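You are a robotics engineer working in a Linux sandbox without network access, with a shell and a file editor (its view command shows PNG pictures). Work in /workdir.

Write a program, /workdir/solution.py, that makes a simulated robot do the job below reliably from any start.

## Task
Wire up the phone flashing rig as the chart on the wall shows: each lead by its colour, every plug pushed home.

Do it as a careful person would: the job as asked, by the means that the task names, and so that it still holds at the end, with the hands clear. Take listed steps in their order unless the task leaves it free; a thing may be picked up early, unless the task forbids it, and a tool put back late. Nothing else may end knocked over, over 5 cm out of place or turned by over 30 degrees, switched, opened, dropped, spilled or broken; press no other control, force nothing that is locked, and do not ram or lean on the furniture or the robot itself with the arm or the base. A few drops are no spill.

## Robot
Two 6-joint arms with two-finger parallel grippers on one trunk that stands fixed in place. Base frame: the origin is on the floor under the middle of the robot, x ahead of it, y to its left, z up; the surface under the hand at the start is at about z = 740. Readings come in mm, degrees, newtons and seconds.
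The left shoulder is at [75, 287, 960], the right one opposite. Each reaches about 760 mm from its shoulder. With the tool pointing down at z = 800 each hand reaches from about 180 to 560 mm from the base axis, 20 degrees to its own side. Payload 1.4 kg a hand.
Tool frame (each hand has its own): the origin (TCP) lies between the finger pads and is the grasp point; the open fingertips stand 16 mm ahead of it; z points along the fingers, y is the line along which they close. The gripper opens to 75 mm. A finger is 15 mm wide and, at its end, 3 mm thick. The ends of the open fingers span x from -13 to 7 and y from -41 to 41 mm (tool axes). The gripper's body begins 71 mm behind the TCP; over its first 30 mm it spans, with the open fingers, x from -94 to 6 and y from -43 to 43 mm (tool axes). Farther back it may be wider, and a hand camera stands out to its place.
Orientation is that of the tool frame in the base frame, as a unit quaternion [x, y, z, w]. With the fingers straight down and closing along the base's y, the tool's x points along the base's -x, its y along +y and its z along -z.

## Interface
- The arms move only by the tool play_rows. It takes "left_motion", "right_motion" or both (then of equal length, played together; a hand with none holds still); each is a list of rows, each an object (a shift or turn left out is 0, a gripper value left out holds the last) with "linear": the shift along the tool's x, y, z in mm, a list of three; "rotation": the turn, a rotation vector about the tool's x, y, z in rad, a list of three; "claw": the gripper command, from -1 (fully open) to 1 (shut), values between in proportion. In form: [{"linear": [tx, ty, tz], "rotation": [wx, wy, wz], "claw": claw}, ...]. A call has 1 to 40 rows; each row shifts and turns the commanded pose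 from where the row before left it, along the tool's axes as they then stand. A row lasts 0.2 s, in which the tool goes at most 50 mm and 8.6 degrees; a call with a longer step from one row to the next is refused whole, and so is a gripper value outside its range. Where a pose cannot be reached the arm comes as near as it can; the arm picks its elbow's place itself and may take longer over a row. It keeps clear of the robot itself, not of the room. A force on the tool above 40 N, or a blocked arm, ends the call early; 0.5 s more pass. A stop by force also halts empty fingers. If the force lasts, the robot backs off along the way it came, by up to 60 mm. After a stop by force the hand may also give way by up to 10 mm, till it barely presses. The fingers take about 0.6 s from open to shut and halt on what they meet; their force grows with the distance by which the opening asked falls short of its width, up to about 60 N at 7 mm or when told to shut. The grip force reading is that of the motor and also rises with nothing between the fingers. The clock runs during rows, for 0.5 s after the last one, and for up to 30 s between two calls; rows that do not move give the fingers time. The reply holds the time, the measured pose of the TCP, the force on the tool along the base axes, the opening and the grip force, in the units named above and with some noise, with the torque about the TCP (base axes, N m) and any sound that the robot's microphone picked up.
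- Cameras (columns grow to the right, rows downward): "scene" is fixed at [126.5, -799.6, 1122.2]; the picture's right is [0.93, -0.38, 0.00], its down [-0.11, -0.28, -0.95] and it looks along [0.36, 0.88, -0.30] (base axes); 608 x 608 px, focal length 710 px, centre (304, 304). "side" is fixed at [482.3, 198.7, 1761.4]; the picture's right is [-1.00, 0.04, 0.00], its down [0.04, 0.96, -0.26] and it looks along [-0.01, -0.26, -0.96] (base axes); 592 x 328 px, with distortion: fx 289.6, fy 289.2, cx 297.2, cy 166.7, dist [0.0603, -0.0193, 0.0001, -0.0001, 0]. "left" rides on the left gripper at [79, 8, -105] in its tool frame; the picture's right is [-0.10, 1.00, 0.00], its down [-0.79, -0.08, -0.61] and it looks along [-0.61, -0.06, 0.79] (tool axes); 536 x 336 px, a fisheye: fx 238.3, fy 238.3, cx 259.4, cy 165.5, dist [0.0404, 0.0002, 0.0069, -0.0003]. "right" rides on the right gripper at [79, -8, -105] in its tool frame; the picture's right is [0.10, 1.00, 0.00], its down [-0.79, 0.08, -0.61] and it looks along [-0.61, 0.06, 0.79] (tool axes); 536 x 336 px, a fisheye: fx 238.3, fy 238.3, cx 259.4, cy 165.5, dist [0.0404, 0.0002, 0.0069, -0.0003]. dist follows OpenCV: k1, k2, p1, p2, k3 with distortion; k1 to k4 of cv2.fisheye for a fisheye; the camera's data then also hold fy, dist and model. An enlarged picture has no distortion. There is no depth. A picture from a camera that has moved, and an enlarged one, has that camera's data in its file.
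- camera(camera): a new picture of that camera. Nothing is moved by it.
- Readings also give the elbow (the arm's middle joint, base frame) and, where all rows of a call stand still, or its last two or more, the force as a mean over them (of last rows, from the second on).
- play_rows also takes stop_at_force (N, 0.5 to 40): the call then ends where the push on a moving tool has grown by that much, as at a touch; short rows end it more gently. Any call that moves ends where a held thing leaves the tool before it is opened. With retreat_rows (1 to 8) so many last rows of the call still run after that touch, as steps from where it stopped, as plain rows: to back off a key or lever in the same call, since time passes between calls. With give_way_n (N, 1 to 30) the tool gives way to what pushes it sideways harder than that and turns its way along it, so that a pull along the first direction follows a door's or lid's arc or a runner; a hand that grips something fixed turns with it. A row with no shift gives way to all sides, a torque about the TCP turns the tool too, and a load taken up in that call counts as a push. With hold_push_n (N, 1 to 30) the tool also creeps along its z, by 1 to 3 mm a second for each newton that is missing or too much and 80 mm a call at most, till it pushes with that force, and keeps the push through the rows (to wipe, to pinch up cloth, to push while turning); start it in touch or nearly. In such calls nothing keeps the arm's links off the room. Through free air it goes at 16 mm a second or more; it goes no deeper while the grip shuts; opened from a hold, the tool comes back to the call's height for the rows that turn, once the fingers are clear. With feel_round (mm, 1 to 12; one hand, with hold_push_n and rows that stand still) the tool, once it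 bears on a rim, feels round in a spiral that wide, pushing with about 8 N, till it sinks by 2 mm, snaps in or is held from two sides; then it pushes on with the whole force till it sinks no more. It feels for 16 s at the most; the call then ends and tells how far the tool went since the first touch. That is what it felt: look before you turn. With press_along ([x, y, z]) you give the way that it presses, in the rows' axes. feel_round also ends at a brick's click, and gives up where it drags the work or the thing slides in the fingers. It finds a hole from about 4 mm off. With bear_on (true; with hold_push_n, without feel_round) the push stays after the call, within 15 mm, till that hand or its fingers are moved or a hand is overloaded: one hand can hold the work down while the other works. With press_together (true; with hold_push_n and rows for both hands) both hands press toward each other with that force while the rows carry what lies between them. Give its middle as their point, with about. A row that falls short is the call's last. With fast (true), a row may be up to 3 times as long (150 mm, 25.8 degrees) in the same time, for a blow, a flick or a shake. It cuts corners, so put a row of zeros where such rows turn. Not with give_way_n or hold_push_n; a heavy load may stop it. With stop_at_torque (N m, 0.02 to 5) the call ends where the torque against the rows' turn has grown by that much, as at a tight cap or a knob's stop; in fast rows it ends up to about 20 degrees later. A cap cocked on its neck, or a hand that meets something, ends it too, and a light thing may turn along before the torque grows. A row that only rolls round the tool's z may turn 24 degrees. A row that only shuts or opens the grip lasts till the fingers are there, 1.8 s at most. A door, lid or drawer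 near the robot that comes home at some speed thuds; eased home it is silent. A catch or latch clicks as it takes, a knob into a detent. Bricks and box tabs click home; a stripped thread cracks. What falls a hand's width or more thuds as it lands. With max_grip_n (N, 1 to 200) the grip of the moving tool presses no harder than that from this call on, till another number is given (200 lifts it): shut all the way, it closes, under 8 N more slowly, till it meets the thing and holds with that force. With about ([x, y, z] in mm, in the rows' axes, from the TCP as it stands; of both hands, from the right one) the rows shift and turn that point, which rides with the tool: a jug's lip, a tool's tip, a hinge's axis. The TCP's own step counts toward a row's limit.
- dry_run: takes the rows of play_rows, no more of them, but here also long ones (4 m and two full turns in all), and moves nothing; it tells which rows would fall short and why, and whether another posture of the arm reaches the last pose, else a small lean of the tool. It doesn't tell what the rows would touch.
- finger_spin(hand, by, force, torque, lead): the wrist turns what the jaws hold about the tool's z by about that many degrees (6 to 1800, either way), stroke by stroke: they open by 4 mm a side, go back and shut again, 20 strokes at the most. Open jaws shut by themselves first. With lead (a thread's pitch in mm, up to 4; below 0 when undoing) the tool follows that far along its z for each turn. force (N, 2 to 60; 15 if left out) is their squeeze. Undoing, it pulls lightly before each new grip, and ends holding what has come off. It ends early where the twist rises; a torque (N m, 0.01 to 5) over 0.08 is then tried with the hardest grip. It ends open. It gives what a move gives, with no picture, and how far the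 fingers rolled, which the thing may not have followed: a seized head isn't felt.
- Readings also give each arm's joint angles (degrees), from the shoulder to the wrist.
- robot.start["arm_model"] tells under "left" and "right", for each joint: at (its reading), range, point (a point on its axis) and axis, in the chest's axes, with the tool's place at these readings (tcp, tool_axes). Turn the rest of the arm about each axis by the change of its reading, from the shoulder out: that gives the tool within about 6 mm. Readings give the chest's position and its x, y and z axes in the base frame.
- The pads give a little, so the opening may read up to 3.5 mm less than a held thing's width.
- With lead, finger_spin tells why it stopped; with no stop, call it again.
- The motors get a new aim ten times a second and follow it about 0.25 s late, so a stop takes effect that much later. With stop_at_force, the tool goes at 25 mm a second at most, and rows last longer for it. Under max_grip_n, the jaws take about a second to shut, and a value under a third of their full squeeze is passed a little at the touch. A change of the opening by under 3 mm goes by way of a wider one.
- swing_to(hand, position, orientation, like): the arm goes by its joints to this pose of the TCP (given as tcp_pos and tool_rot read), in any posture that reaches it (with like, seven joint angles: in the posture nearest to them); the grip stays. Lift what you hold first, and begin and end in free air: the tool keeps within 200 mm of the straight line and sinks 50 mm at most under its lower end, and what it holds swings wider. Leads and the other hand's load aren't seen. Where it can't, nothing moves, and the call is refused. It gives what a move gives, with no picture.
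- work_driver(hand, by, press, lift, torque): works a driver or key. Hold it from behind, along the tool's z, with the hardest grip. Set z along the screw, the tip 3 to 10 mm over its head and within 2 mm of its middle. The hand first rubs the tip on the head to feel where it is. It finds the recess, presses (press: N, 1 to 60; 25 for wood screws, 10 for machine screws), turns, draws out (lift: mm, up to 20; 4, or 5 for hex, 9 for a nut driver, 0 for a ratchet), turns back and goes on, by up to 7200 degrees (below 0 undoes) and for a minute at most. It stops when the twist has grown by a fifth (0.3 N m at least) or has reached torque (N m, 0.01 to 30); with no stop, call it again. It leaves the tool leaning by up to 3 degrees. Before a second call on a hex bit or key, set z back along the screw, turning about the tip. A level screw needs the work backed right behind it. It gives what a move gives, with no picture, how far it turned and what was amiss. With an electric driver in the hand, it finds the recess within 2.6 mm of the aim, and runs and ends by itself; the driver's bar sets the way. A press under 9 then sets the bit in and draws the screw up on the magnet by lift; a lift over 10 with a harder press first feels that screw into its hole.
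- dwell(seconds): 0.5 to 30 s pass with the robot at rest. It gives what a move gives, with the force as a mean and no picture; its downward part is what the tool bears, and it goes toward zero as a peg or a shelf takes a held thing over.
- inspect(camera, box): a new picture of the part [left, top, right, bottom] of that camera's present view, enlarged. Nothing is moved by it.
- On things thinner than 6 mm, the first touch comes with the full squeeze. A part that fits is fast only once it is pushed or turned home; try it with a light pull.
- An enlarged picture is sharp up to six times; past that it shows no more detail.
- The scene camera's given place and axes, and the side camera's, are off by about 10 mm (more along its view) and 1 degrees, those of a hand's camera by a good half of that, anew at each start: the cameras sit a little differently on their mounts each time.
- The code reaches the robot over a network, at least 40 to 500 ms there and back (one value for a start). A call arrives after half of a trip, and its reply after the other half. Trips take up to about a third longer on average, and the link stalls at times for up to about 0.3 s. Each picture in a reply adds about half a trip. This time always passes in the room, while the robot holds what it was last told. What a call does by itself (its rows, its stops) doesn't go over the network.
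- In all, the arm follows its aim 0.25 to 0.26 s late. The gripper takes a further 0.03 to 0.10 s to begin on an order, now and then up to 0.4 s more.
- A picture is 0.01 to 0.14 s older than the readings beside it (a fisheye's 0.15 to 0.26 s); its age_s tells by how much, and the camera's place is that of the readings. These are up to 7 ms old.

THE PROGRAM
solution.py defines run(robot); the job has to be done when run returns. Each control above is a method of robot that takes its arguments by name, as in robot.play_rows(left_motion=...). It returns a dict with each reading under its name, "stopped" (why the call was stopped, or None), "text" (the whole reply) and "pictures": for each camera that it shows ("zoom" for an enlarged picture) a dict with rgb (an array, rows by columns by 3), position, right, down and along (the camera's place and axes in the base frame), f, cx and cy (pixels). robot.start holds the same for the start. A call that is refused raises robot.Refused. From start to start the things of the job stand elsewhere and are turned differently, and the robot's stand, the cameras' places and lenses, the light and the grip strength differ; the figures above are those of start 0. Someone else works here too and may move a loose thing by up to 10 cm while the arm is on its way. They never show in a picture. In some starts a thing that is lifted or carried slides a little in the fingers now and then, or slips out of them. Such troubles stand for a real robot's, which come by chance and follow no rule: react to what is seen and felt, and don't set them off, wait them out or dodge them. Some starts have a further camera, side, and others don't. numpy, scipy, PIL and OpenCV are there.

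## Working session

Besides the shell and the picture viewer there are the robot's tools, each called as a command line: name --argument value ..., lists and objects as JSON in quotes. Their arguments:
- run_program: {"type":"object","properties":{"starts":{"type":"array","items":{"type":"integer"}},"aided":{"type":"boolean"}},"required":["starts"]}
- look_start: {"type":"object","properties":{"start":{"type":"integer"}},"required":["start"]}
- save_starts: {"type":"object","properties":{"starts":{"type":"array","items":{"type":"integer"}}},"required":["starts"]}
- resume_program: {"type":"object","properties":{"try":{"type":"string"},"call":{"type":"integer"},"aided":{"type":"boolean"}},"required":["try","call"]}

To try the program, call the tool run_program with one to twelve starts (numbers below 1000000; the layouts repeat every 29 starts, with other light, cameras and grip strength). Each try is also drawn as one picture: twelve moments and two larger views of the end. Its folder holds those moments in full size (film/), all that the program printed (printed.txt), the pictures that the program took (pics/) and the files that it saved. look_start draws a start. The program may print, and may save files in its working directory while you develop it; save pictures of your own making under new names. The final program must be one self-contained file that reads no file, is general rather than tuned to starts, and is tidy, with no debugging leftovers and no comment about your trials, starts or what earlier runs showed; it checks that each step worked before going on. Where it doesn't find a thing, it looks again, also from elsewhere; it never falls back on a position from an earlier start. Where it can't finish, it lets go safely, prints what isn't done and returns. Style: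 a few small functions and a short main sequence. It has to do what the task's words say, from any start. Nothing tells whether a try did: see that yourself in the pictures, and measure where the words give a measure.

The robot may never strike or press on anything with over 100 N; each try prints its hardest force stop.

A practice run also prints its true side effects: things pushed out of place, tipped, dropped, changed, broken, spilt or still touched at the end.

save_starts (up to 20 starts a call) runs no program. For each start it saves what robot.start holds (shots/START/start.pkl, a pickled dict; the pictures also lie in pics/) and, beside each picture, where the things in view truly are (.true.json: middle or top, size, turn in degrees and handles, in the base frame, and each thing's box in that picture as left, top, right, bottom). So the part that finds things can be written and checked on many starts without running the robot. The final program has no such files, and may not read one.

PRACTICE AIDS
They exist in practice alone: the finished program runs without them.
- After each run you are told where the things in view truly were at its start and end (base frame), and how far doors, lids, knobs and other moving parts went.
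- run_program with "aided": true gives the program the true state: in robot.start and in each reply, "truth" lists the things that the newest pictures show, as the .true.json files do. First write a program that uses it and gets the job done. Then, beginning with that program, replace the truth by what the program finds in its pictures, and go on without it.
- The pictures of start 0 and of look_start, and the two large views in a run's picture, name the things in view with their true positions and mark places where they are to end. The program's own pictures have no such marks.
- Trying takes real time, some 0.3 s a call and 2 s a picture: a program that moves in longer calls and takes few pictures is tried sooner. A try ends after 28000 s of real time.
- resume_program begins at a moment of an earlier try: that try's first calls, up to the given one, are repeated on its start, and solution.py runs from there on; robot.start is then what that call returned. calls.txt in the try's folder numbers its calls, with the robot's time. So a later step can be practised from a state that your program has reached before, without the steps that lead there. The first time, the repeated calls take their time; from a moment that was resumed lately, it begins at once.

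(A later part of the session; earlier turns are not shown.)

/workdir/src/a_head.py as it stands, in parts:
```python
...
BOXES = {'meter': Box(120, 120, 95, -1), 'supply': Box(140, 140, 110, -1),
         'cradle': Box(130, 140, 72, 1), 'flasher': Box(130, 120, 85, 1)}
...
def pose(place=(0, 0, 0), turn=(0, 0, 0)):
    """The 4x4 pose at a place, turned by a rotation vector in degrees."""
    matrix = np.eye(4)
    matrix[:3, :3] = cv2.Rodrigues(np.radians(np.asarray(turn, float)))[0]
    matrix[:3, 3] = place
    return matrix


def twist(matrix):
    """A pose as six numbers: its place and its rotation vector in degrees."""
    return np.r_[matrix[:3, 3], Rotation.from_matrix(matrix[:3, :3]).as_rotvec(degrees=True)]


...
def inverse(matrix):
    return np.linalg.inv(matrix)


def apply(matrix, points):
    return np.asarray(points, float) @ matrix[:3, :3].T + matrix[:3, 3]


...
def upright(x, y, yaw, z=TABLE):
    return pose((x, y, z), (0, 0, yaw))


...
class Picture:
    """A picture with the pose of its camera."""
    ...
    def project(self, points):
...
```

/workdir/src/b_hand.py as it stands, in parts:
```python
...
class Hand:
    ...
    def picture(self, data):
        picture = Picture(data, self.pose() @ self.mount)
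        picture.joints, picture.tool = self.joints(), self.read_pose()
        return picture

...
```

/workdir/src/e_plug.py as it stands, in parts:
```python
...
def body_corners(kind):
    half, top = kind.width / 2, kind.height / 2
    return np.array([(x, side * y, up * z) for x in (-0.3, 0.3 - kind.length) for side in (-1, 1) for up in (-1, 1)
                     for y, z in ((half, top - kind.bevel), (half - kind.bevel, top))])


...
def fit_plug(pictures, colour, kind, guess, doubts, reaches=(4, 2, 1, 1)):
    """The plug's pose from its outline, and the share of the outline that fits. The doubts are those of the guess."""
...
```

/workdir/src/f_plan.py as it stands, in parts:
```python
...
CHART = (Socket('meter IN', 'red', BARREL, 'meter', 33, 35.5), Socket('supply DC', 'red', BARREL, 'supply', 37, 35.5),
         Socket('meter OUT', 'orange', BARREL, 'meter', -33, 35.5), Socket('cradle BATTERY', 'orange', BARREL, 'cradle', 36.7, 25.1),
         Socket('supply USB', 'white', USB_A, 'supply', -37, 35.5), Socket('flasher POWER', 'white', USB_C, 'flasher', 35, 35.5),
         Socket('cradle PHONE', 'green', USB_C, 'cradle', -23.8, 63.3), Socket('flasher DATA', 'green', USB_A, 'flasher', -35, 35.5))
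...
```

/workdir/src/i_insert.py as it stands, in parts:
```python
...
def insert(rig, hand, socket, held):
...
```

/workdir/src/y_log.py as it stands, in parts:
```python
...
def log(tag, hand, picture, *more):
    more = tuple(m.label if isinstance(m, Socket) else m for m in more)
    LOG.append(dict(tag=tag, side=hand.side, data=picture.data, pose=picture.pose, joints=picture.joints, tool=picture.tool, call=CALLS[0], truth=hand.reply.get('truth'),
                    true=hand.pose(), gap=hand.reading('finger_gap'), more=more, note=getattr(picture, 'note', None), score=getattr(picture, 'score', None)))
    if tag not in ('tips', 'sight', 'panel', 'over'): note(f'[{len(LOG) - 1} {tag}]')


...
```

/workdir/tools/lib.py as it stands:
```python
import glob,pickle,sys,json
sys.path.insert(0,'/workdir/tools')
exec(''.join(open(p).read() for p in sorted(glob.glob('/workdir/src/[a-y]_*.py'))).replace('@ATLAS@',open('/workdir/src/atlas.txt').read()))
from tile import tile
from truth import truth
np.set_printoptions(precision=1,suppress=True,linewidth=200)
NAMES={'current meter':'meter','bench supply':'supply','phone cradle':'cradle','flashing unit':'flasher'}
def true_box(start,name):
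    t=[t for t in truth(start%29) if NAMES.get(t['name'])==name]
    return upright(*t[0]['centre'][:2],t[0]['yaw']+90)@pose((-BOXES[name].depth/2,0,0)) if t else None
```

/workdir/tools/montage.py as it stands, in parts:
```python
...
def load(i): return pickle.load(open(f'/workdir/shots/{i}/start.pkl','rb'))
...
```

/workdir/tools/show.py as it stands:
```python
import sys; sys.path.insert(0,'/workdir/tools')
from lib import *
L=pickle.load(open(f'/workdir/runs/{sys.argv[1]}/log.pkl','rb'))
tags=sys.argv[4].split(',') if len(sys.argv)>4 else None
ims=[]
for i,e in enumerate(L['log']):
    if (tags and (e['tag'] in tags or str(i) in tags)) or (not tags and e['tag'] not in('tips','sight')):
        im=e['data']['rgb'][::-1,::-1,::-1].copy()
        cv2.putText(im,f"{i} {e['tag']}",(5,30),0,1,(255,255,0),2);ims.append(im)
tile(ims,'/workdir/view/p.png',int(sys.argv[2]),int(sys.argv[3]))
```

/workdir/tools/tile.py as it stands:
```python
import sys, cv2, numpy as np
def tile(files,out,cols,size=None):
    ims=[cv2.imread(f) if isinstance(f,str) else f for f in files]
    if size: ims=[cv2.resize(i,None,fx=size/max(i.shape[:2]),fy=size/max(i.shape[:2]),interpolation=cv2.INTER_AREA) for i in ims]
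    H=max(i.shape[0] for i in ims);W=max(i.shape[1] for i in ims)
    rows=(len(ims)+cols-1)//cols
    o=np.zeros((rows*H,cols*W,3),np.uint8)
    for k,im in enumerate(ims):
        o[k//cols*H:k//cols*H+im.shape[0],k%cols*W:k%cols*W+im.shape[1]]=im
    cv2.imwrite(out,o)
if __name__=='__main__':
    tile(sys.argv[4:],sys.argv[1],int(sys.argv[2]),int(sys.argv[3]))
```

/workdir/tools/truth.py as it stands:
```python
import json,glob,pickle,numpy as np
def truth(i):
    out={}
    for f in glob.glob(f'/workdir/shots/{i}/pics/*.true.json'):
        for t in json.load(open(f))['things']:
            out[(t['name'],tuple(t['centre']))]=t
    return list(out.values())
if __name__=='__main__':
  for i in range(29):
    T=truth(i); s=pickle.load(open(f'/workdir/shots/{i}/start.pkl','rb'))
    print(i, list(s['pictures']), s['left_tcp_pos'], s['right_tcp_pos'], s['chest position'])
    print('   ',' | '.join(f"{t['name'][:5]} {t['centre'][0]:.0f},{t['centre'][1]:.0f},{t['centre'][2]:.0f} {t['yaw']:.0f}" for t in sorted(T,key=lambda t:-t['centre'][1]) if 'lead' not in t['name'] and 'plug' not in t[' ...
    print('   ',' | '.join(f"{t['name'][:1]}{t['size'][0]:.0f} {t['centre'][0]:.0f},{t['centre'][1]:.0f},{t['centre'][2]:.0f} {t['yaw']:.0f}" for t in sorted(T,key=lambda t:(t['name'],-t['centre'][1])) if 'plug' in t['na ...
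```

```bash
cd /workdir; cut -c1-330 runs/014_start20/notes.txt | grep -v "^panel\|^checkp"; python3 tools/show.py 014_start20 7 228 down,lifted,held,pushed,after; python3 - <<'E'
import cv2,numpy as np
i=cv2.imread('/workdir/view/p.png');T=[i[r*228:r*228+228,c*228:c*228+228] for r in range(5) for c in range(7)]
cv2.imwrite('/workdir/view/p.png',np.hstack([np.vstack(T[k*5:k*5+5]) for k in range(7)]))
E
```

```text
{'red': [array([ 449.5, -174.7]), array([440. , 351.8])], 'orange': [array([ 313.1, -262.9]), array([408.9, 252.7])], 'white': [array([ 466.8, -360.4]), array([424.4, 165.2])], 'green': [array([ 247.6, -280.6]), array([280.4, 242.2])]}
===== meter IN
[31 examine] examine meter IN [(0.22, 11)] [435.5 352.  744.8  -0.5  -0.9  90.4]
[33 examine] examine meter IN [(0.2, 11)] [ 446.7 -174.3  744.9    0.3   -0.9  -83.7]
[35 examine] examine meter IN [(0.52, 11)] [435.9 350.7 744.2  -0.7  -0.3  89.7]
left Grasp(tilt=45, skew=0, lean=0, flipped=0)
[36 high] high [435.  353.6 744.3   0.1  -0.4  89.5] 0.85
[37 low] both [435.1 350.9 746.   -2.   -0.9  89.5] 0.71
down [-0.3  1.  -1.   2.1 -0.7  0.1] [-4.0, 1.1, 1.1]
[38 down] gap 9.6 11
[39 lifted] panel [-0.1 -1.2  1.5  0.3 -0.   0.1] (50, 50, 92)
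[42 held] panel [ 0.1  0.2 -0.5 -0.  -0.2  0.1] (49, 50, 92)
near [-13.1   0.1  -1.1  -0.1   0.1  -0.1] [-1.4, -1.1, -0.2] 9.6 None None
felt [-1.1  0.5 -0.7 -0.4  4.5 -2.2] [0.4, -0.5, -1.3] 9.6 stopped in row 5 (left hand): it sank and bears again, or is held from two sides; the commanded pose is now the measured one snap
['t: 211.8', 'the left tool went since the first touch: [7.1, 2.0, 1.9]', 'heard: snap', 'stopped in row 5 (left hand): it sank and bears again, or is held from two sides; the commanded pose is now the measured one']
[44 pushed] open [ 0.1  0.1 -0.1 -0.4  4.  -2.5] [-0.7, 0.1, -0.4] 23.5 None None
[45 after] ===== supply DC
[47 examine] examine supply DC [(0.6, 11)] [ 446.2 -159.3  744.7    0.4   -0.9  -85.6]
left Grasp(tilt=45, skew=0, lean=0, flipped=0)
[48 high] high [ 446.2 -161.8  744.9   -1.2   -0.9  -86. ] 0.63
[49 low] both [ 446.2 -163.   744.3   -2.9   -0.8  -85.6] 0.46
down [ 0.8 -0.5  2.9  1.3  2.4  0.1] [-1.9, 3.8, 4.7]
[50 down] gap 9.1 11
[51 lifted] panel [-1.3 -2.3  2.5  0.  -0.1  0.2] (51, 62, 108)
[54 held] panel [-0.1  0.3 -0.   0.1 -0.1  0. ] (49, 52, 108)
near [-11.5   1.7  -0.5   0.3   0.1   0.2] [-2.6, 1.7, -1.3] 9.1 None None
felt [ 2.8  1.  -4.9  2.2  6.3 -3.8] [-0.5, -0.4, -0.6] 9.1 stopped in row 5 (left hand): it sank and bears again, or is held from two sides; the commanded pose is now the measured one None
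['t: 269.9', 'the left tool went since the first touch: [6.2, 1.5, 1.9]', 'stopped in row 5 (left hand): it sank and bears again, or is held from two sides; the commanded pose is now the measured one']
[56 pushed] open [ 2.6  1.2 -5.   2.1  6.4 -3.6] [-0.7, 0.9, 0.0] 23.5 None None
[57 after] ===== meter OUT
[60 examine] examine meter OUT [(0.45, 11)] [ 312.6 -264.3  744.6    0.7   -1.2 -101.4]
left Grasp(tilt=45, skew=0, lean=0, flipped=0)
[61 high] high [ 310.5 -274.5  744.9    1.1   -1.  -100.5] 0.59
[62 low] both [ 311.6 -269.4  747.9   -0.3   -4.  -101.1] 0.55
down [-0.2  0.5  1.6 -2.7  2.4  0.1] [-1.5, 1.6, 2.7]
[63 down] gap 9.3 11
[64 lifted] panel [ 1.6  1.   0.5 -0.  -0.   0.2] (45, 46, 92)
[67 held] panel [-0.2  1.2  0.2  0.1  0.   0. ] (43, 44, 92)
near [-10.8  -0.    0.5   0.3  -0.3  -0.3] [-0.8, 0.1, 0.7] 9.3 None None
felt [ 3.7  1.  -4.3  1.3  4.8 -2.4] [-0.8, -0.3, 0.3] 9.3 stopped in row 5 (left hand): it sank and bears again, or is held from two sides; the commanded pose is now the measured one snap
['t: 338.3', 'the left tool went since the first touch: [7.0, 1.4, 1.2]', 'heard: snap', 'stopped in row 5 (left hand): it sank and bears again, or is held from two sides; the commanded pose is now the measured one']
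[69 pushed] open [ 3.7  0.7 -4.2  1.3  4.8 -2.6] [-0.3, -1.1, 0.1] 23.0 None None
[70 after] ===== cradle BATTERY
[73 examine] examine cradle BATTERY [(0.47, 11)] [368.3 239.9 744.6  -1.3  -2.1 110.2]
right Grasp(tilt=45, skew=-10, lean=0, flipped=0)
[74 high] high [368.3 249.7 744.4   0.1  -0.8 109.2] 0.69
[75 low] both [368.8 246.9 748.2   2.2  -7.  108.8] 0.58
down [ 0.6 -0.4  2.7  3.7  4.9  0.2] [-0.3, -2.1, 3.7]
[76 down] gap 9.1 11
[77 lifted] panel [-0.6 -1.9  3.   0.  -0.9  0.1] (42, 42, 74)
[80 held] panel [-0.6 -0.2 -0.4 -0.2  0.1 -0. ] (42, 43, 74)
near [-10.3   0.1  -0.1   0.1   0.1  -0.1] [1.5, 1.5, -1.3] 9.1 None None
felt [ 7.6 -0.5 -4.6 -2.2  7.9  3.1] [0.3, -0.4, -1.9] 9.1 stopped in row 5 (right hand): it sank and bears again, or is held from two sides; the commanded pose is now the measured one snap
['t: 409.4', 'the right tool went since the first touch: [6.9, -0.4, 1.9]', 'heard: snap', 'stopped in row 5 (right hand): it sank and bears again, or is held from two sides; the commanded pose is now the measured one']
[82 pushed] open [ 7.2  0.7 -4.9 -2.1  8.   3.2] [-0.7, -0.6, 0.6] 23.3 None None
[83 after] ===== supply USB
[85 examine] examine supply USB [(0.8, 17), (0.5, 14)] [415.1 165.  745.7   0.4  -1.4  89.8]
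right Grasp(tilt=45, skew=0, lean=0, flipped=0)
[86 high] high [417.2 169.5 746.5   1.2  -1.4  90.2] 0.47
[87 low] both [417.1 162.8 750.7  -0.1  -0.5  90.3] 0.46
down [-1.3 -1.7 -1.8  0.1  0.1 -0.1] [-5.3, -3.7, 0.9]
[88 down] gap 15.8 17
[89 lifted] panel [ 2.  -1.4  2.4  0.5 -0.6 -1. ] (47, 51, 108)
[92 held] panel [-0.2 -0.2 -0.   0.   0.2  0.1] (35, 37, 108)
near [-12.4  -0.5  -0.1  -0.1   0.3  -0.1] [-1.4, -0.3, 0.0] 15.8 None None
felt [-1.7 -0.7  0.1 -2.2  9.2  3.5] [-14.1, -3.8, 6.1] 15.8 None None
['t: 482.5', 'the right tool went since the first touch: [5.7, -0.5, 4.6]']
[94 pushed] open [11.9 -1.6  7.1 -1.1  6.8  2.3] [-10.1, -2.4, 2.3] 28.6 None None
[95 after] ===== flasher POWER
[97 examine] examine flasher POWER [(0.58, 17), (0.81, 14)] [ 458.5 -306.7  743.7    1.1   -1.4  -79.3]
right Grasp(tilt=45, skew=10, lean=0, flipped=0)
[98 high] high [ 458.3 -308.9  743.6   -0.1   -1.5  -79.7] 0.72
[99 low] both [ 457.5 -307.2  745.6    2.3   -4.6  -79.8] 0.72
down [-0.4  0.4 -0.8 -4.2  1.8  0.1] [0.1, 0.2, 2.0]
[100 down] gap 12.1 14
[101 lifted] panel [-0.9 -2.1  2.7  0.1 -0.  -0.2] (89, 104, 185)
[104 held] panel [-0.2  0.3 -0.2  0.  -0.2  0.2] (82, 96, 185)
near [-9.9 -0.2 -0.6  0.1 -0.1 -0.2] [-0.9, -0.7, -0.1] 12.1 None None
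felt [-1.   1.6 -1.6  0.   3.9  0.1] [2.3, 0.7, -2.5] 12.1 stopped in row 5 (right hand): it sank and bears again, or is held from two sides; the commanded pose is now the measured one snap
['t: 534.1', 'the right tool went since the first touch: [5.5, 0.3, 1.6]', 'heard: snap', 'stopped in row 5 (right hand): it sank and bears again, or is held from two sides; the commanded pose is now the measured one']
[106 pushed] open [-0.1  1.2 -1.2 -0.2  3.7  0. ] [0.9, 0.1, 0.0] 26.3 None None
[107 after] ===== cradle PHONE
[109 examine] examine cradle PHONE [(0.47, 17), (0.82, 14)] [279.7 241.9 742.8  -2.3  -2.3  86.2]
right Grasp(tilt=45, skew=0, lean=0, flipped=0)
[110 high] high [281.7 254.5 744.    0.4  -0.1  86.5] 0.71
[111 low] both [281.5 248.5 747.3   0.1   0.8  86.5] 0.61
down [ 1.1 -0.8  3.3 -0.4 -1.   0.1] [-0.4, -2.0, 2.9]
[112 down] gap 12.1 14
[113 lifted] panel [ 1.8  1.5 -1.2  0.   1.1 -0.5] (44, 44, 74)
[116 held] panel [-0.4 -0.1 -0.1 -0.1  0.1  0.1] (54, 54, 74)
near [-9.4 -0.4 -0.7 -0.1  0.4  0.2] [-5.1, -1.7, 0.4] 12.2 None None
felt [ 4.5  0.1 -6.1 -1.7  5.7  1.5] [0.5, 0.5, -1.7] 12.2 stopped in row 5 (right hand): it sank and bears again, or is held from two sides; the commanded pose is now the measured one snap
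['t: 596.5', 'the right tool went since the first touch: [5.9, -0.2, 1.3]', 'heard: snap', 'stopped in row 5 (right hand): it sank and bears again, or is held from two sides; the commanded pose is now the measured one']
[118 pushed] open [ 4.9 -0.3 -6.  -1.7  5.7  1.6] [-0.8, 0.5, -0.3] 26.6 None None
[119 after] ===== flasher DATA
[121 examine] examine flasher DATA [(0.82, 17), (0.5, 14)] [ 259.7 -279.8  743.6    2.8   -0.9  -36.8]
None None
```

View /workdir/view/p.png

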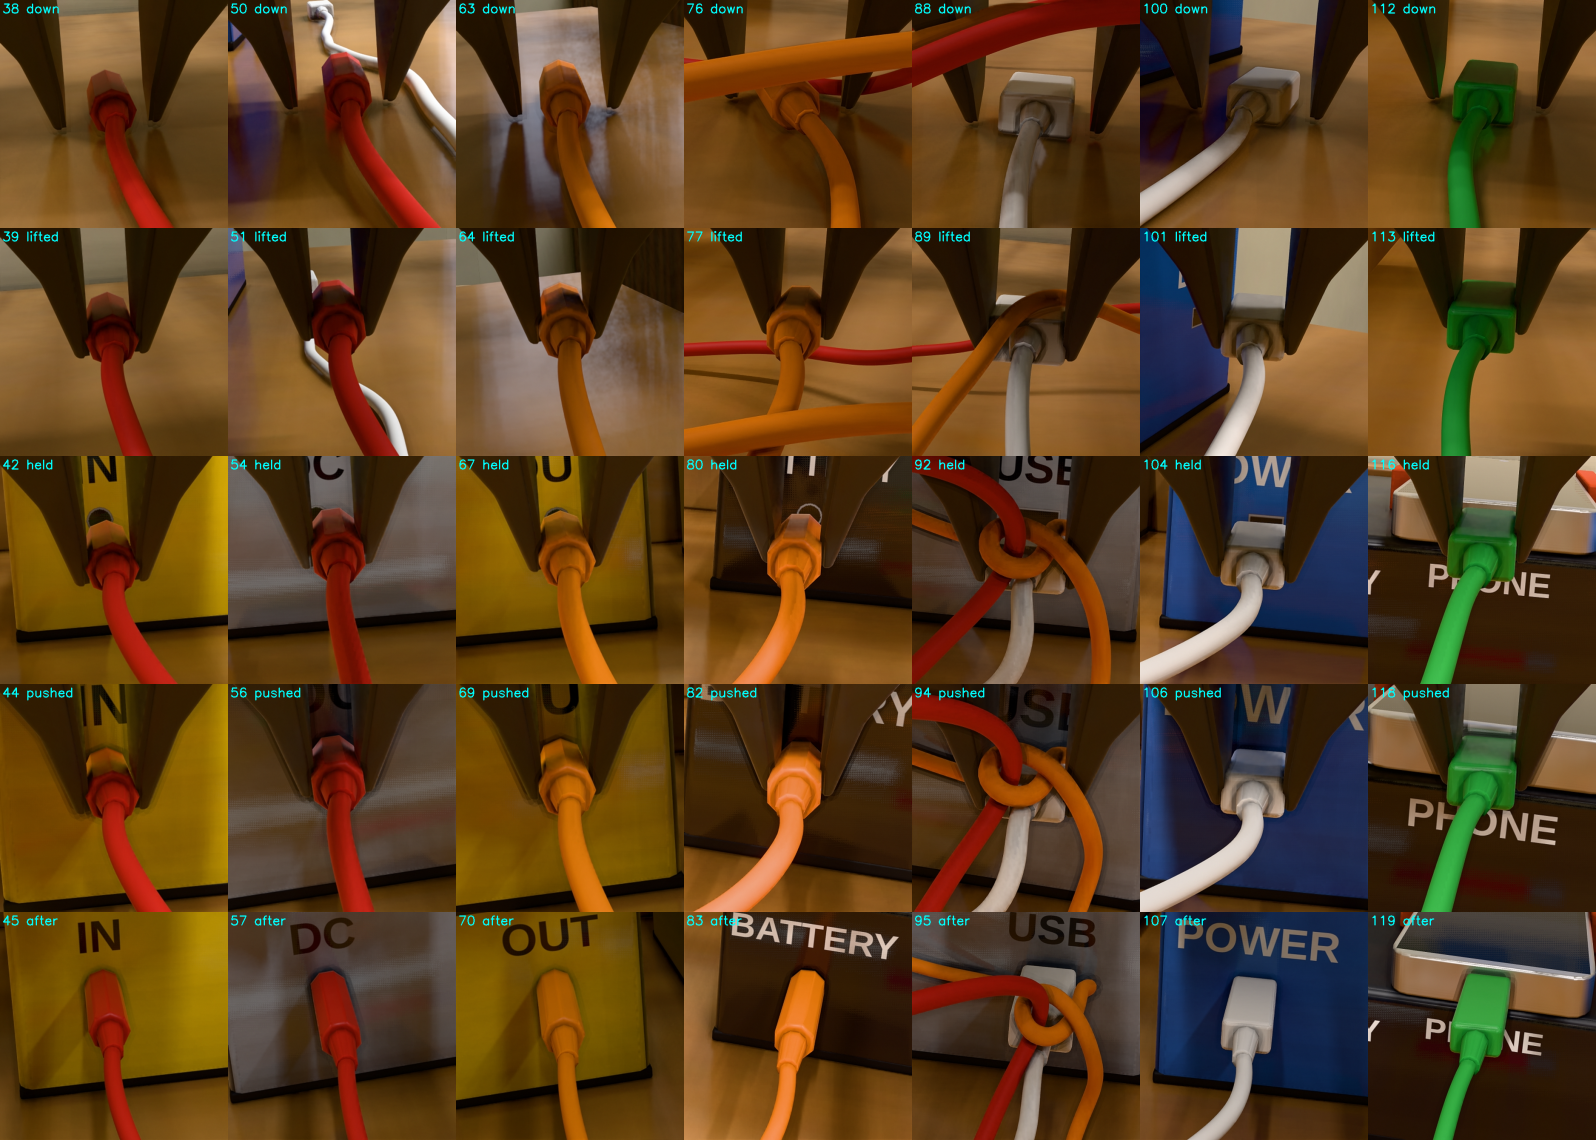

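```bash
cd /workdir && ls -l --time-style=full-iso runs/014_start20/ | awk '{print $7,$9}' | cut -c1-8,19- | sort | tr '\n' ' '; ls -l --time-style=full-iso runs/014_start20/pics/*.png | awk '{print $7,$9}' | sed 's/\.[0-9]* .*pics./ /' | awk 'NR%8==0' | tr '\n' ' '; for d in runs/010* runs/011* runs/012* runs/013*; do ls -l --time-style=full-iso $d/film.png | awk '{print $7,$9}'; done
```

```text
  00:00:00 calls.txt 00:00:00 film.png 17:19:05 solution.py 17:19:07 printed.txt 17:23:06 cp67.pkl 17:24:47 cp108.pkl 17:25:20 cp117.pkl 17:26:49 cp150.pkl 17:27:35 cp159.pkl 17:29:15 cp202.pkl 17:29:51 cp211.pkl 17:31:40 cp248.pkl 17:32:33 cp257.pkl 17:35:18 cp295.pkl 17:37:05 cp304.pkl 17:38:38 cp335.pkl 17:39:28 cp344.pkl 17:40:53 cp382.pkl 17:41:21 cp391.pkl 17:41:31 pics 17:41:32 notes.txt 17:41:35 log.pkl 17:42:09 film 00:00:00 009_zoom.png 00:00:00 030_zoom.png 00:00:00 052_zoom.png 00:00:00 074_left.png 00:00:00 094_zoom.png 00:00:00 127_zoom.png 00:00:00 154_zoom.png 00:00:00 187_zoom.png 00:00:00 225_zoom.png 00:00:00 252_zoom.png 00:00:00 282_zoom.png 00:00:00 317_zoom.png 00:00:00 347_zoom.png 00:00:00 374_zoom.png 00:00:00 411_zoom.png 00:00:00 438_zoom.png 00:00:00.000000000 runs/010_start12/film.png
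00:00:00.000000000 runs/010_start20/film.png
00:00:00.000000000 runs/010_start26/film.png
00:00:00.000000000 runs/010_start7/film.png
00:00:00.000000000 runs/011_start20/film.png
00:00:00.000000000 runs/012_start20/film.png
00:00:00.000000000 runs/013_start20/film.png
```

View /workdir/runs/014_start20/film.png

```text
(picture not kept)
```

```bash
cd /workdir && cat > /tmp/t3.py <<'E'
import sys,time; sys.path.insert(0,'/workdir/tools')
from lib import *
COL=dict(red=(0,0,255),orange=(0,150,255),white=(255,255,255),green=(0,200,0))
ims=[]
for i in range(29):
    im=np.full((170,400,3),60,np.uint8)
    px=lambda p:(int(200-p[1]*.38),int((620-p[0])*.38))
    boxes={n:true_box(i,n) for n in BOXES}
    for n,b in boxes.items():
        if b is not None: cv2.polylines(im,[np.array([px(p) for p in apply(b,[(0,-BOXES[n].width/2,0),(0,BOXES[n].width/2,0),(99,BOXES[n].width/2,0),(99,-BOXES[n].width/2,0)])])],1,(150,150,150))
    for s in CHART:
        if boxes[s.box] is not None: cv2.circle(im,px(apply(boxes[s.box],(0,s.y,0))),3,COL[s.colour],-1)
    for c in COL:
        T=sorted([t for t in truth(i) if t['name']==c+' plug'],key=lambda t:-t['centre'][1]);M=[t['centre'] for t in truth(i) if t['name']==c+' lead']
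        if len(T)<2:continue
        ends=[]
        for k,t in enumerate(T):
            yaw=t['yaw']+90
            if np.sin(np.radians(yaw))*(1-2*k)<0: yaw+=180
            a,b=apply(upright(*t['centre'][:2],yaw),[(24,0,0),(-24,0,0)]);ends.append(b)
            cv2.line(im,px(a),px(b),COL[c],4)
        cv2.polylines(im,[np.array([px(p) for p in [ends[0],*M[:1],ends[1]]])],0,COL[c],1)
    cv2.line(im,px((200,600)),px((200,-600)),(0,0,0));cv2.putText(im,str(i),(2,20),0,.7,(255,255,0),2);im[-1]=im[:,-1]=0
    ims.append(im)
tile(ims,'/workdir/view/p.png',4)
E
python3 /tmp/t3.py
```

```text
(no output)
```

View /workdir/view/p.png

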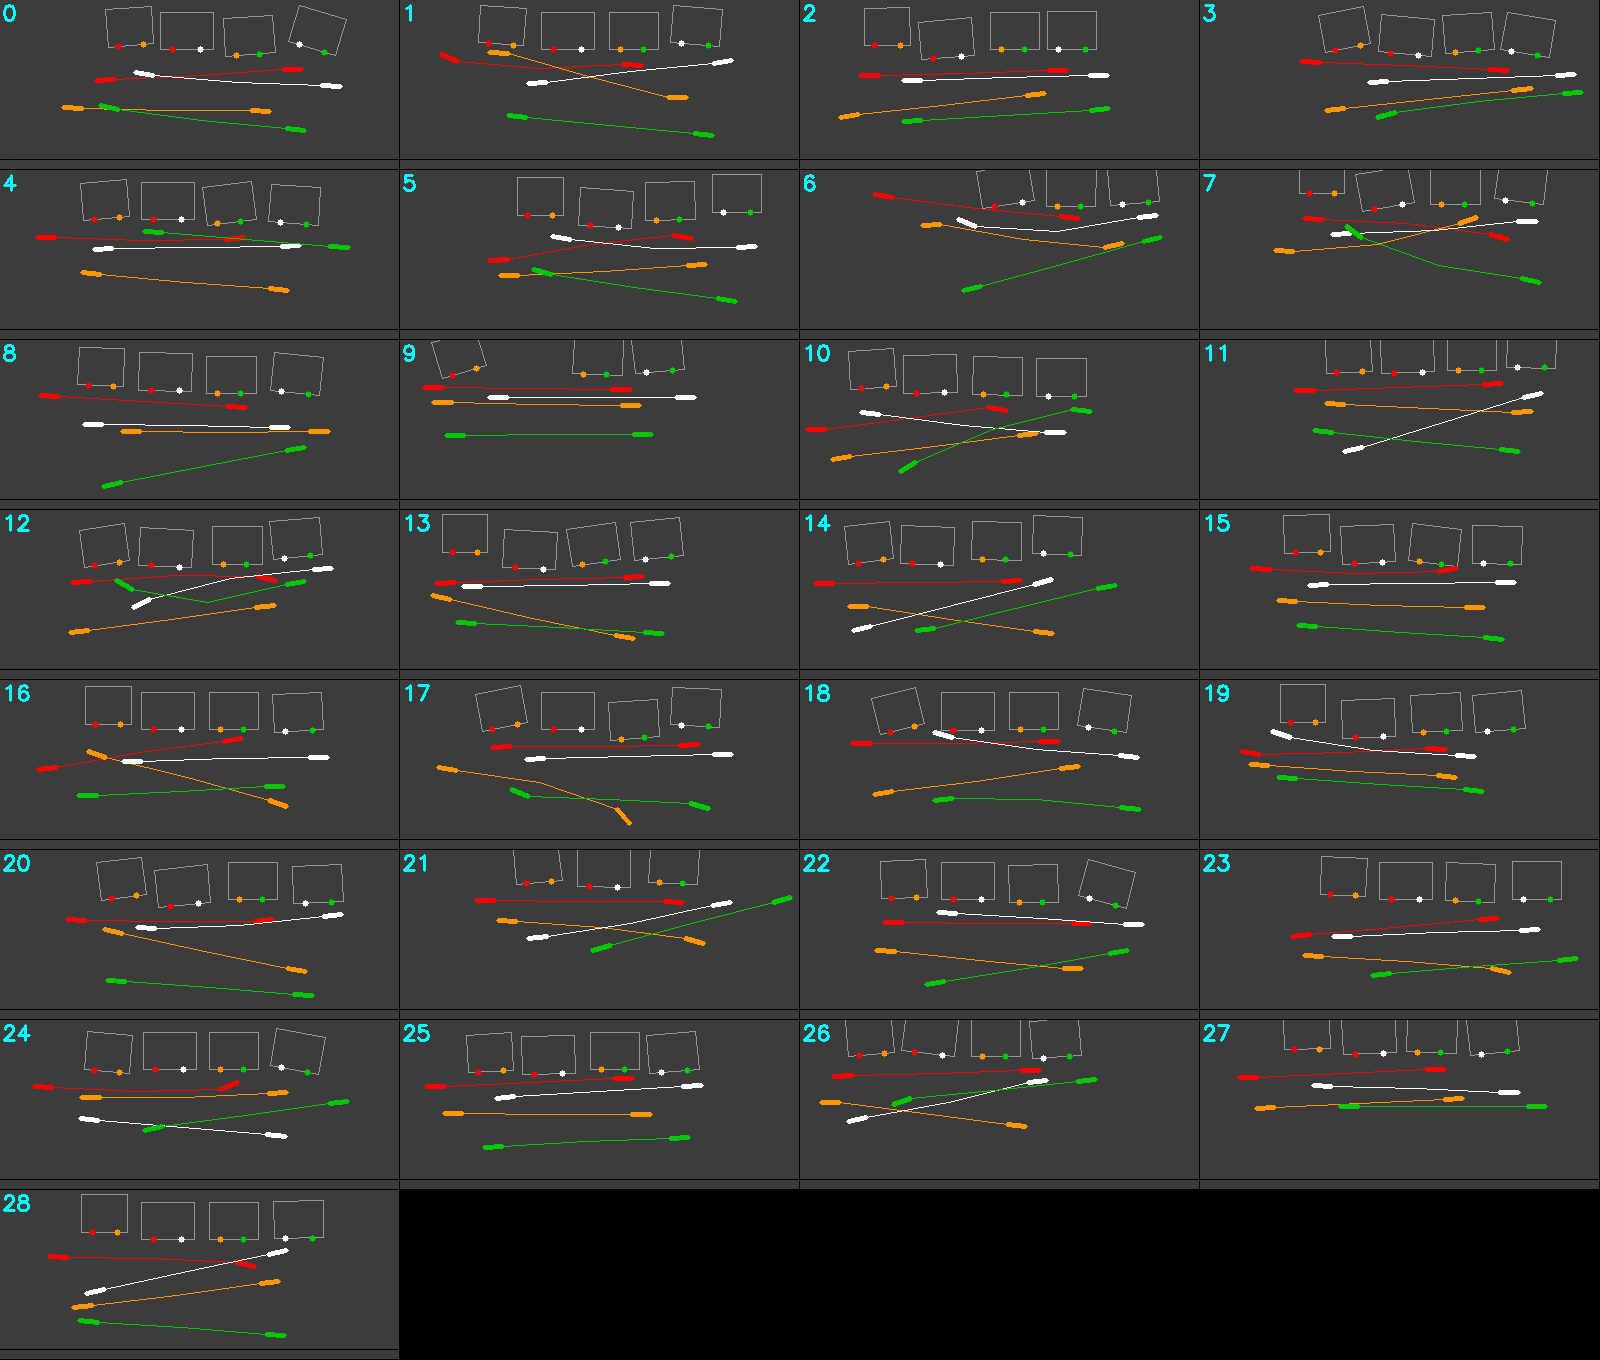

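```bash
cd /workdir && awk 'NR<=117{d=$2-p;p=$2; printf "%s:%s %.1f | ", $1, substr($4,1,3), d}' runs/014_start20/calls.txt; nproc; top -bn1 | head -12
```

```text
1:pla 3.3 | 2:ins 0.1 | 3:pla 1.5 | 4:ins 0.2 | 5:pla 2.7 | 6:ins 0.2 | 7:pla 1.5 | 8:ins 0.2 | 9:pla 2.9 | 10:cam 0.2 | 11:pla 13.1 | 12:ins 0.1 | 13:pla 3.7 | 14:ins 0.2 | 15:pla 3.6 | 16:ins 0.1 | 17:pla 4.6 | 18:ins 0.2 | 19:pla 3.8 | 20:ins 0.2 | 21:pla 4.1 | 22:ins 0.2 | 23:pla 4.9 | 24:ins 0.2 | 25:pla 4.4 | 26:ins 0.1 | 27:pla 4.4 | 28:ins 0.1 | 29:pla 5.6 | 30:pla 2.8 | 31:cam 0.2 | 32:pla 4.3 | 33:ins 0.2 | 34:pla 4.4 | 35:ins 0.2 | 36:pla 4.2 | 37:ins 0.2 | 38:pla 5.7 | 39:ins 0.2 | 40:pla 4.4 | 41:ins 0.2 | 42:pla 5.3 | 43:ins 0.1 | 44:pla 5.9 | 45:ins 0.1 | 46:pla 5.4 | 47:ins 0.2 | 48:pla 5.8 | 49:ins 0.1 | 50:pla 6.1 | 51:pla 2.5 | 52:cam 0.2 | 53:pla 2.4 | 54:cam 0.1 | 55:pla 3.5 | 56:cam 0.2 | 57:pla 2.5 | 58:cam 0.1 | 59:pla 3.7 | 60:pla 2.6 | 61:cam 0.2 | 62:pla 2.5 | 63:cam 0.1 | 64:pla 3.9 | 65:cam 0.2 | 66:pla 2.2 | 67:cam 0.1 | 68:pla 3.4 | 69:pla 2.4 | 70:cam 0.2 | 71:ins 0.8 | 72:pla 2.8 | 73:pla 2.4 | 74:cam 0.2 | 75:ins 0.6 | 76:pla 2.8 | 77:pla 2.5 | 78:cam 0.1 | 79:ins 0.7 | 80:pla 1.9 | 81:pla 3.6 | 82:pla 1.4 | 83:ins 0.2 | 84:pla 1.6 | 85:ins 0.1 | 86:pla 1.3 | 87:pla 1.1 | 88:pla 1.1 | 89:pla 1.0 | 90:pla 1.1 | 91:pla 1.1 | 92:pla 1.0 | 93:ins 0.2 | 94:pla 1.5 | 95:pla 1.2 | 96:ins 0.2 | 97:pla 1.5 | 98:pla 3.3 | 99:pla 1.6 | 100:pla 1.1 | 101:ins 0.1 | 102:pla 1.9 | 103:pla 1.1 | 104:ins 0.2 | 105:ins 0.6 | 106:pla 1.1 | 107:pla 1.1 | 108:ins 0.2 | 109:pla 1.4 | 110:pla 1.0 | 111:pla 1.1 | 112:pla 1.0 | 113:pla 5.6 | 114:ins 0.1 | 115:pla 1.4 | 116:pla 1.2 | 117:ins 0.2 | 2
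top - 17:46:25 up  1:55,  0 users,  load average: 0.03, 0.08, 0.08
Tasks: 73 total, 2 running, 71 sleep, 0 d-sleep, 0 stopped, 0 zombie
%Cpu(s):  2.1 us,  2.1 sy,  0.0 ni, 87.2 id,  2.1 wa,  0.0 hi,  2.1 si,  4.3 st 
MiB Mem :   3987.3 total,   3800.1 free,    249.2 used,    123.5 buff/cache     
MiB Swap:      0.0 total,      0.0 free,      0.0 used.   3738.0 avail Mem 

  PID USER      PR  NI    VIRT    RES    SHR S  %CPU  %MEM     TIME+ COMMAND
    1 root      10 -10   66972  12500   9632 S   0.0   0.3   0:31.80 process_a+
    2 root      20   0       0      0      0 S   0.0   0.0   0:00.00 kthreadd
    3 root      20   0       0      0      0 S   0.0   0.0   0:00.00 pool_work+
    4 root       0 -20       0      0      0 I   0.0   0.0   0:00.00 kworker/R+
    5 root       0 -20       0      0      0 I   0.0   0.0   0:00.00 kworker/R+
```

```bash
cd /workdir && cat > /tmp/t3.py <<'E'
import sys,time; sys.path.insert(0,'/workdir/tools')
from lib import *
L=pickle.load(open(f'/workdir/runs/014_start20/log.pkl','rb'));SK={s.label:s for s in CHART}
rows=[[],[],[]]
for i,e in enumerate(L['log']):
    if e['tag'] in('lifted','held','pushed'):
        s=SK[e['more'][0]];held=e['more'][1];pic=Picture(e['data'],inverse(e['true'])@e['pose'])
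        g,q=fit_plug([pic],s.colour,s.kind,held,(1.5,1,3,3,5,2),(3,2,1,1))
        print(i,e['tag'],s.label,twist(inverse(held)@g),round(q,2),'tip',apply(inverse(held)@g,(s.kind.tip,0,0)))
        im=pic.rgb[...,::-1].copy()
        for x,y in pic.debug: cv2.circle(im,(int(x),int(y)),2,(255,255,0),-1)
        cv2.polylines(im,[cv2.convexHull(np.int32(pic.project(apply(g,body_corners(s.kind)))))],1,(255,0,255))
        x,y=np.int32(pic.project(apply(g,(-14,0,0))))
        rows[['lifted','held','pushed'].index(e['tag'])].append(im[y-140:y+140,x-114:x+114][::-1,::-1])
tile(sum(rows,[]),'/workdir/view/p.png',7)
E
python3 /tmp/t3.py
```

```text
39 lifted meter IN [ 0.3 -0.2  1.1 -0.3  0.4 -0.6] 0.63 tip [10.3 -0.3  1.1]
42 held meter IN [ 0.2 -0.1  1.2 -0.3  0.2 -0.3] 0.41 tip [10.2 -0.1  1.2]
44 pushed meter IN [ 0.3  0.3  0.4 -0.3  1.8  0.3] 0.35 tip [10.3  0.4  0.1]
51 lifted supply DC [ 0.3 -0.2  3.  -0.3  1.5 -0.3] 0.52 tip [10.3 -0.2  2.8]
54 held supply DC [ 0.4 -0.4  4.  -0.  -1.  -0.8] 0.73 tip [10.4 -0.5  4.2]
56 pushed supply DC [ 0.4 -0.4  4.1 -0.1 -1.2 -0.9] 0.74 tip [10.4 -0.5  4.3]
64 lifted meter OUT [ 0.2 -0.3  3.3  0.2 -2.6 -0.3] 0.64 tip [10.2 -0.3  3.7]
67 held meter OUT [ 0.2 -0.1  3.3 -0.1 -2.7 -0.2] 0.59 tip [10.2 -0.2  3.7]
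69 pushed meter OUT [ 0.2 -0.3  3.1  0.2 -2.6 -0.5] 0.67 tip [10.2 -0.4  3.6]
77 lifted cradle BATTERY [-0.1  0.5  0.7 -0.2  2.8 -0.4] 0.46 tip [9.9 0.5 0.2]
80 held cradle BATTERY [-0.2  0.7  2.8 -0.8 -1.9  0.4] 0.81 tip [9.8 0.8 3.1]
82 pushed cradle BATTERY [-0.2  0.7  0.5 -0.7  2.5  0.2] 0.73 tip [9.8 0.7 0.1]
89 lifted supply USB [ 0.1  0.2  1.2 -0.2 -1.6 -0.2] 0.39 tip [10.1  0.2  1.5]
92 held supply USB [-0.1  0.2 -2.8 -0.6  9.  -0.2] 0.27 tip [ 9.8  0.1 -4.3]
94 pushed supply USB [-0.2  0.  -2.2 -0.4  5.8 -0.1] 0.33 tip [ 9.8 -0.  -3.2]
101 lifted flasher POWER [ 0.4  0.4  0.7 -1.4  2.   0.2] 0.2 tip [7.4 0.4 0.4]
104 held flasher POWER [ 0.3  0.2  2.2 -0.6 -2.7  0. ] 0.54 tip [7.3 0.2 2.5]
106 pushed flasher POWER [ 0.5  0.2  2.1 -0.4 -2.8  0.2] 0.62 tip [7.5 0.2 2.5]
113 lifted cradle PHONE [-0.1  0.3 -2.  -0.5  5.9 -0.6] 0.61 tip [ 6.8  0.3 -2.7]
116 held cradle PHONE [-0.1  0.1 -2.1 -0.5  4.6 -0.7] 0.55 tip [ 6.9 -0.  -2.7]
118 pushed cradle PHONE [-0.5  0.7  3.  -0.1  0.5  0.7] 0.6 tip [6.5 0.8 2.9]
```

View /workdir/view/p.png

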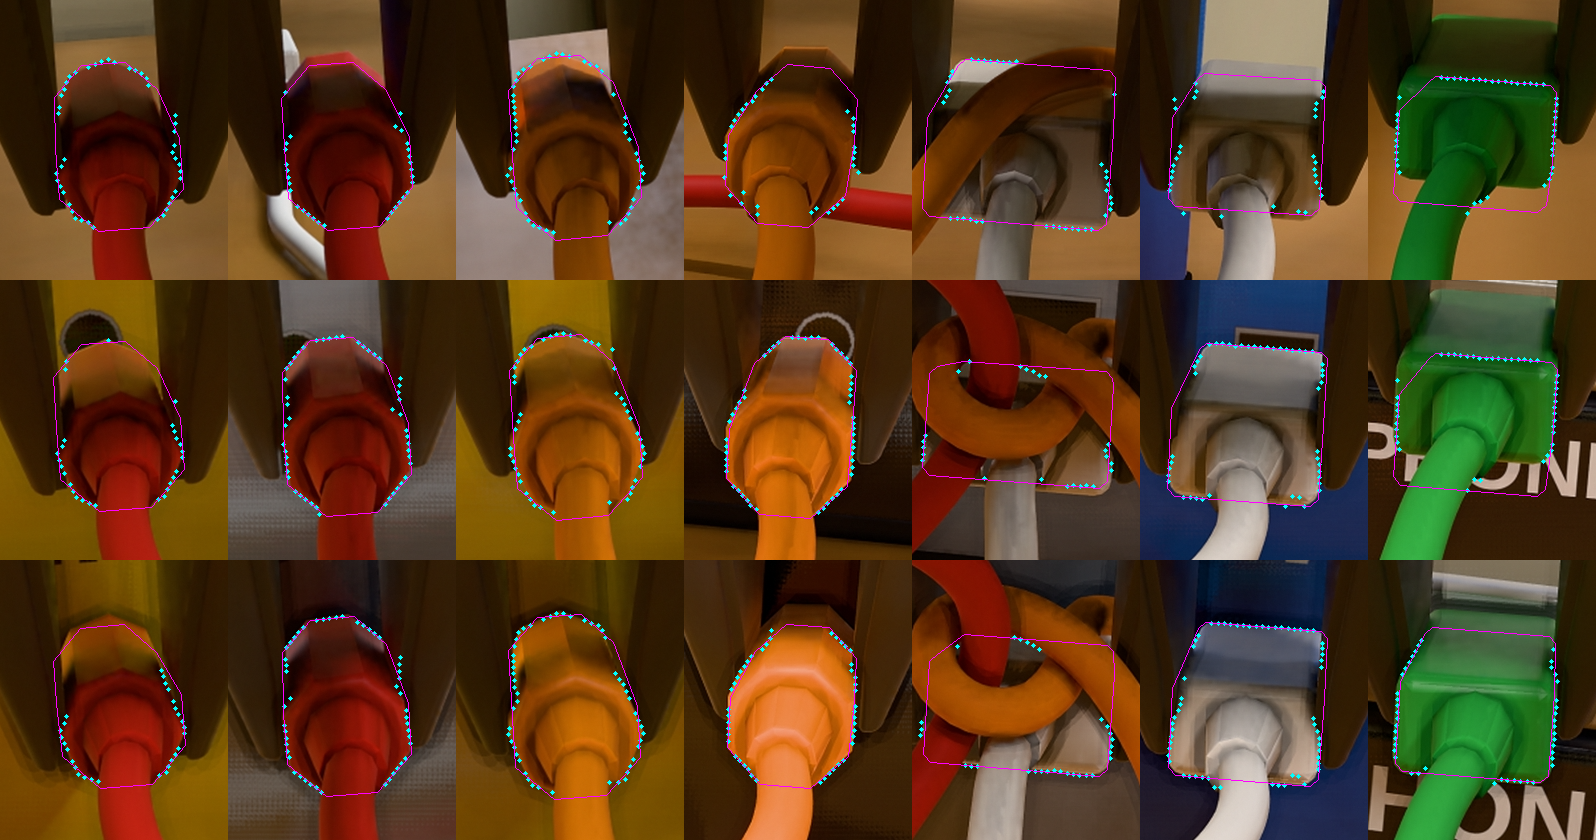

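```bash
cd /workdir && cat >> src/e_plug.py <<'E'

def plug_edges(kind):
    """Short pieces of the edges that show from behind a held plug: its rear face, its front's top, its sleeve's end."""
    half, top, bevel = kind.width / 2, kind.height / 2, kind.bevel
    roof = np.array([(half, top - bevel), (half - bevel, top), (bevel - half, top), (-half, top - bevel)])
    circle = [(np.cos(angle), np.sin(angle)) for angle in np.linspace(0, 2 * np.pi, 9)]
    rims = ((0.5 - kind.length, np.r_[roof, -roof, roof[:1]]), (-0.5, roof), (-kind.length - 11, 2.8 * np.array(circle)))
    pieces = []
    for x, rim in rims:
        for a, b in zip(rim, rim[1:]):
            ends = np.linspace((x, *a), (x, *b), round(np.linalg.norm(b - a) / 3.5) + 1)
            pieces += [np.linspace(c, d, 6)[1:-1] for c, d in zip(ends, ends[1:])]
    return np.array(pieces)


def fit_held(picture, kind, guess):
    """The pose of the plug between the fingers, where it may sit higher or lower and pitched, and how well that fits."""
    image, pieces = cv2.GaussianBlur(np.log(np.float32(picture.rgb) + 20), (0, 0), 1), plug_edges(kind)
    rear = pose((-kind.length, 0, 0))

    def fitness(place):
        pixels = picture.project(apply(place, pieces))
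        along = pixels[:, -1:] - pixels[:, :1]
        across = 3 * along[..., ::-1] * (1, -1) / np.linalg.norm(along, axis=2, keepdims=True)
        sides = [cv2.remap(image, np.float32(pixels + side * across), None, cv2.INTER_LINEAR) for side in (-1, 1)]
        return np.tanh(np.linalg.norm(np.mean(sides[0] - sides[1], axis=1), axis=1) / 0.25).mean()
    best = np.zeros(3)
    for steps in (((-0.5, 0.5), np.arange(-7, 7.1, 0.4), np.arange(-15, 15.1, 1.5)), np.outer((0.3, 0.15, 0.5), np.arange(-2, 3))):
        tries = best + list(product(*steps))
        places = [guess @ rear @ pose((0, y, z), (0, pitch, 0)) @ inverse(rear) for y, z, pitch in tries]
        scores = np.array([fitness(place) for place in places]) - 0.006 * np.abs(tries[:, 2])
        best = tries[scores.argmax()]
    return places[scores.argmax()], scores.max()

E
sed -i 's/g,q=fit_plug(\[pic\].*/t0=time.time();g,q=fit_held(pic,s.kind,held)/; s/for x,y in pic.debug:/for x,y in pic.project(apply(g,plug_edges(s.kind))).reshape(-1,2):/; /cv2.polylines/d; s/),2,(255,255,0),-1)/),1,(255,255,0),-1)/' /tmp/t3.py; echo 'print(time.time()-t0)' >> /tmp/t3.py; python3 /tmp/t3.py
```

```text
39 lifted meter IN [-0.   0.2  1.1  0.  -0.5  0. ] 0.7 tip [10.   0.2  1.2]
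42 held meter IN [-0.   0.1  1.6  0.  -1.   0. ] 0.71 tip [10.   0.1  1.8]
44 pushed meter IN [-0.   0.2  1.5  0.  -1.5  0. ] 0.73 tip [10.   0.2  1.7]
51 lifted supply DC [-0.   0.5  3.1  0.  -1.   0. ] 0.74 tip [10.   0.5  3.3]
54 held supply DC [-0.   0.2  4.   0.  -1.   0. ] 0.83 tip [10.   0.2  4.2]
56 pushed supply DC [-0.   0.2  4.3  0.  -2.   0. ] 0.77 tip [10.   0.2  4.6]
64 lifted meter OUT [-0.   0.2  3.   0.  -2.   0. ] 0.8 tip [10.   0.2  3.4]
67 held meter OUT [-0.1  0.2  3.9  0.  -3.5  0. ] 0.65 tip [9.9 0.2 4.5]
69 pushed meter OUT [-0.  -0.1  3.4  0.  -3.   0. ] 0.68 tip [ 9.9 -0.1  3.9]
77 lifted cradle BATTERY [-0.   0.5  2.1  0.  -1.5  0. ] 0.74 tip [10.   0.5  2.4]
80 held cradle BATTERY [-0.   0.5  3.1  0.  -2.5  0. ] 0.79 tip [10.   0.5  3.6]
82 pushed cradle BATTERY [-0.   0.8  2.9  0.  -2.   0. ] 0.82 tip [10.   0.8  3.3]
89 lifted supply USB [-0.  -0.5  1.7  0.  -2.   0. ] 0.76 tip [10.  -0.5  2. ]
92 held supply USB [-0.  -0.2 -6.6  0.   0.5  0. ] 0.68 tip [10.  -0.2 -6.7]
94 pushed supply USB [-0.2  0.5  3.1  0.  -6.5  0. ] 0.65 tip [9.8 0.5 4.2]
101 lifted flasher POWER [-0.  -0.5 -1.1  0.   1.   0. ] 0.72 tip [ 7.  -0.5 -1.2]
104 held flasher POWER [-0.   0.2  1.9  0.  -2.   0. ] 0.81 tip [7.  0.2 2.2]
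106 pushed flasher POWER [-0.   0.1  2.   0.  -3.   0. ] 0.83 tip [7.  0.1 2.4]
113 lifted cradle PHONE [-0.1  0.5  5.3  0.  -5.   0. ] 0.8 tip [6.9 0.5 5.9]
116 held cradle PHONE [-0.1  0.5  6.1  0.  -6.   0. ] 0.8 tip [6.8 0.5 6.8]
118 pushed cradle PHONE [-0.1  0.5  4.9  0.  -4.5  0. ] 0.8 tip [6.9 0.5 5.4]
1.0144970417022705
```

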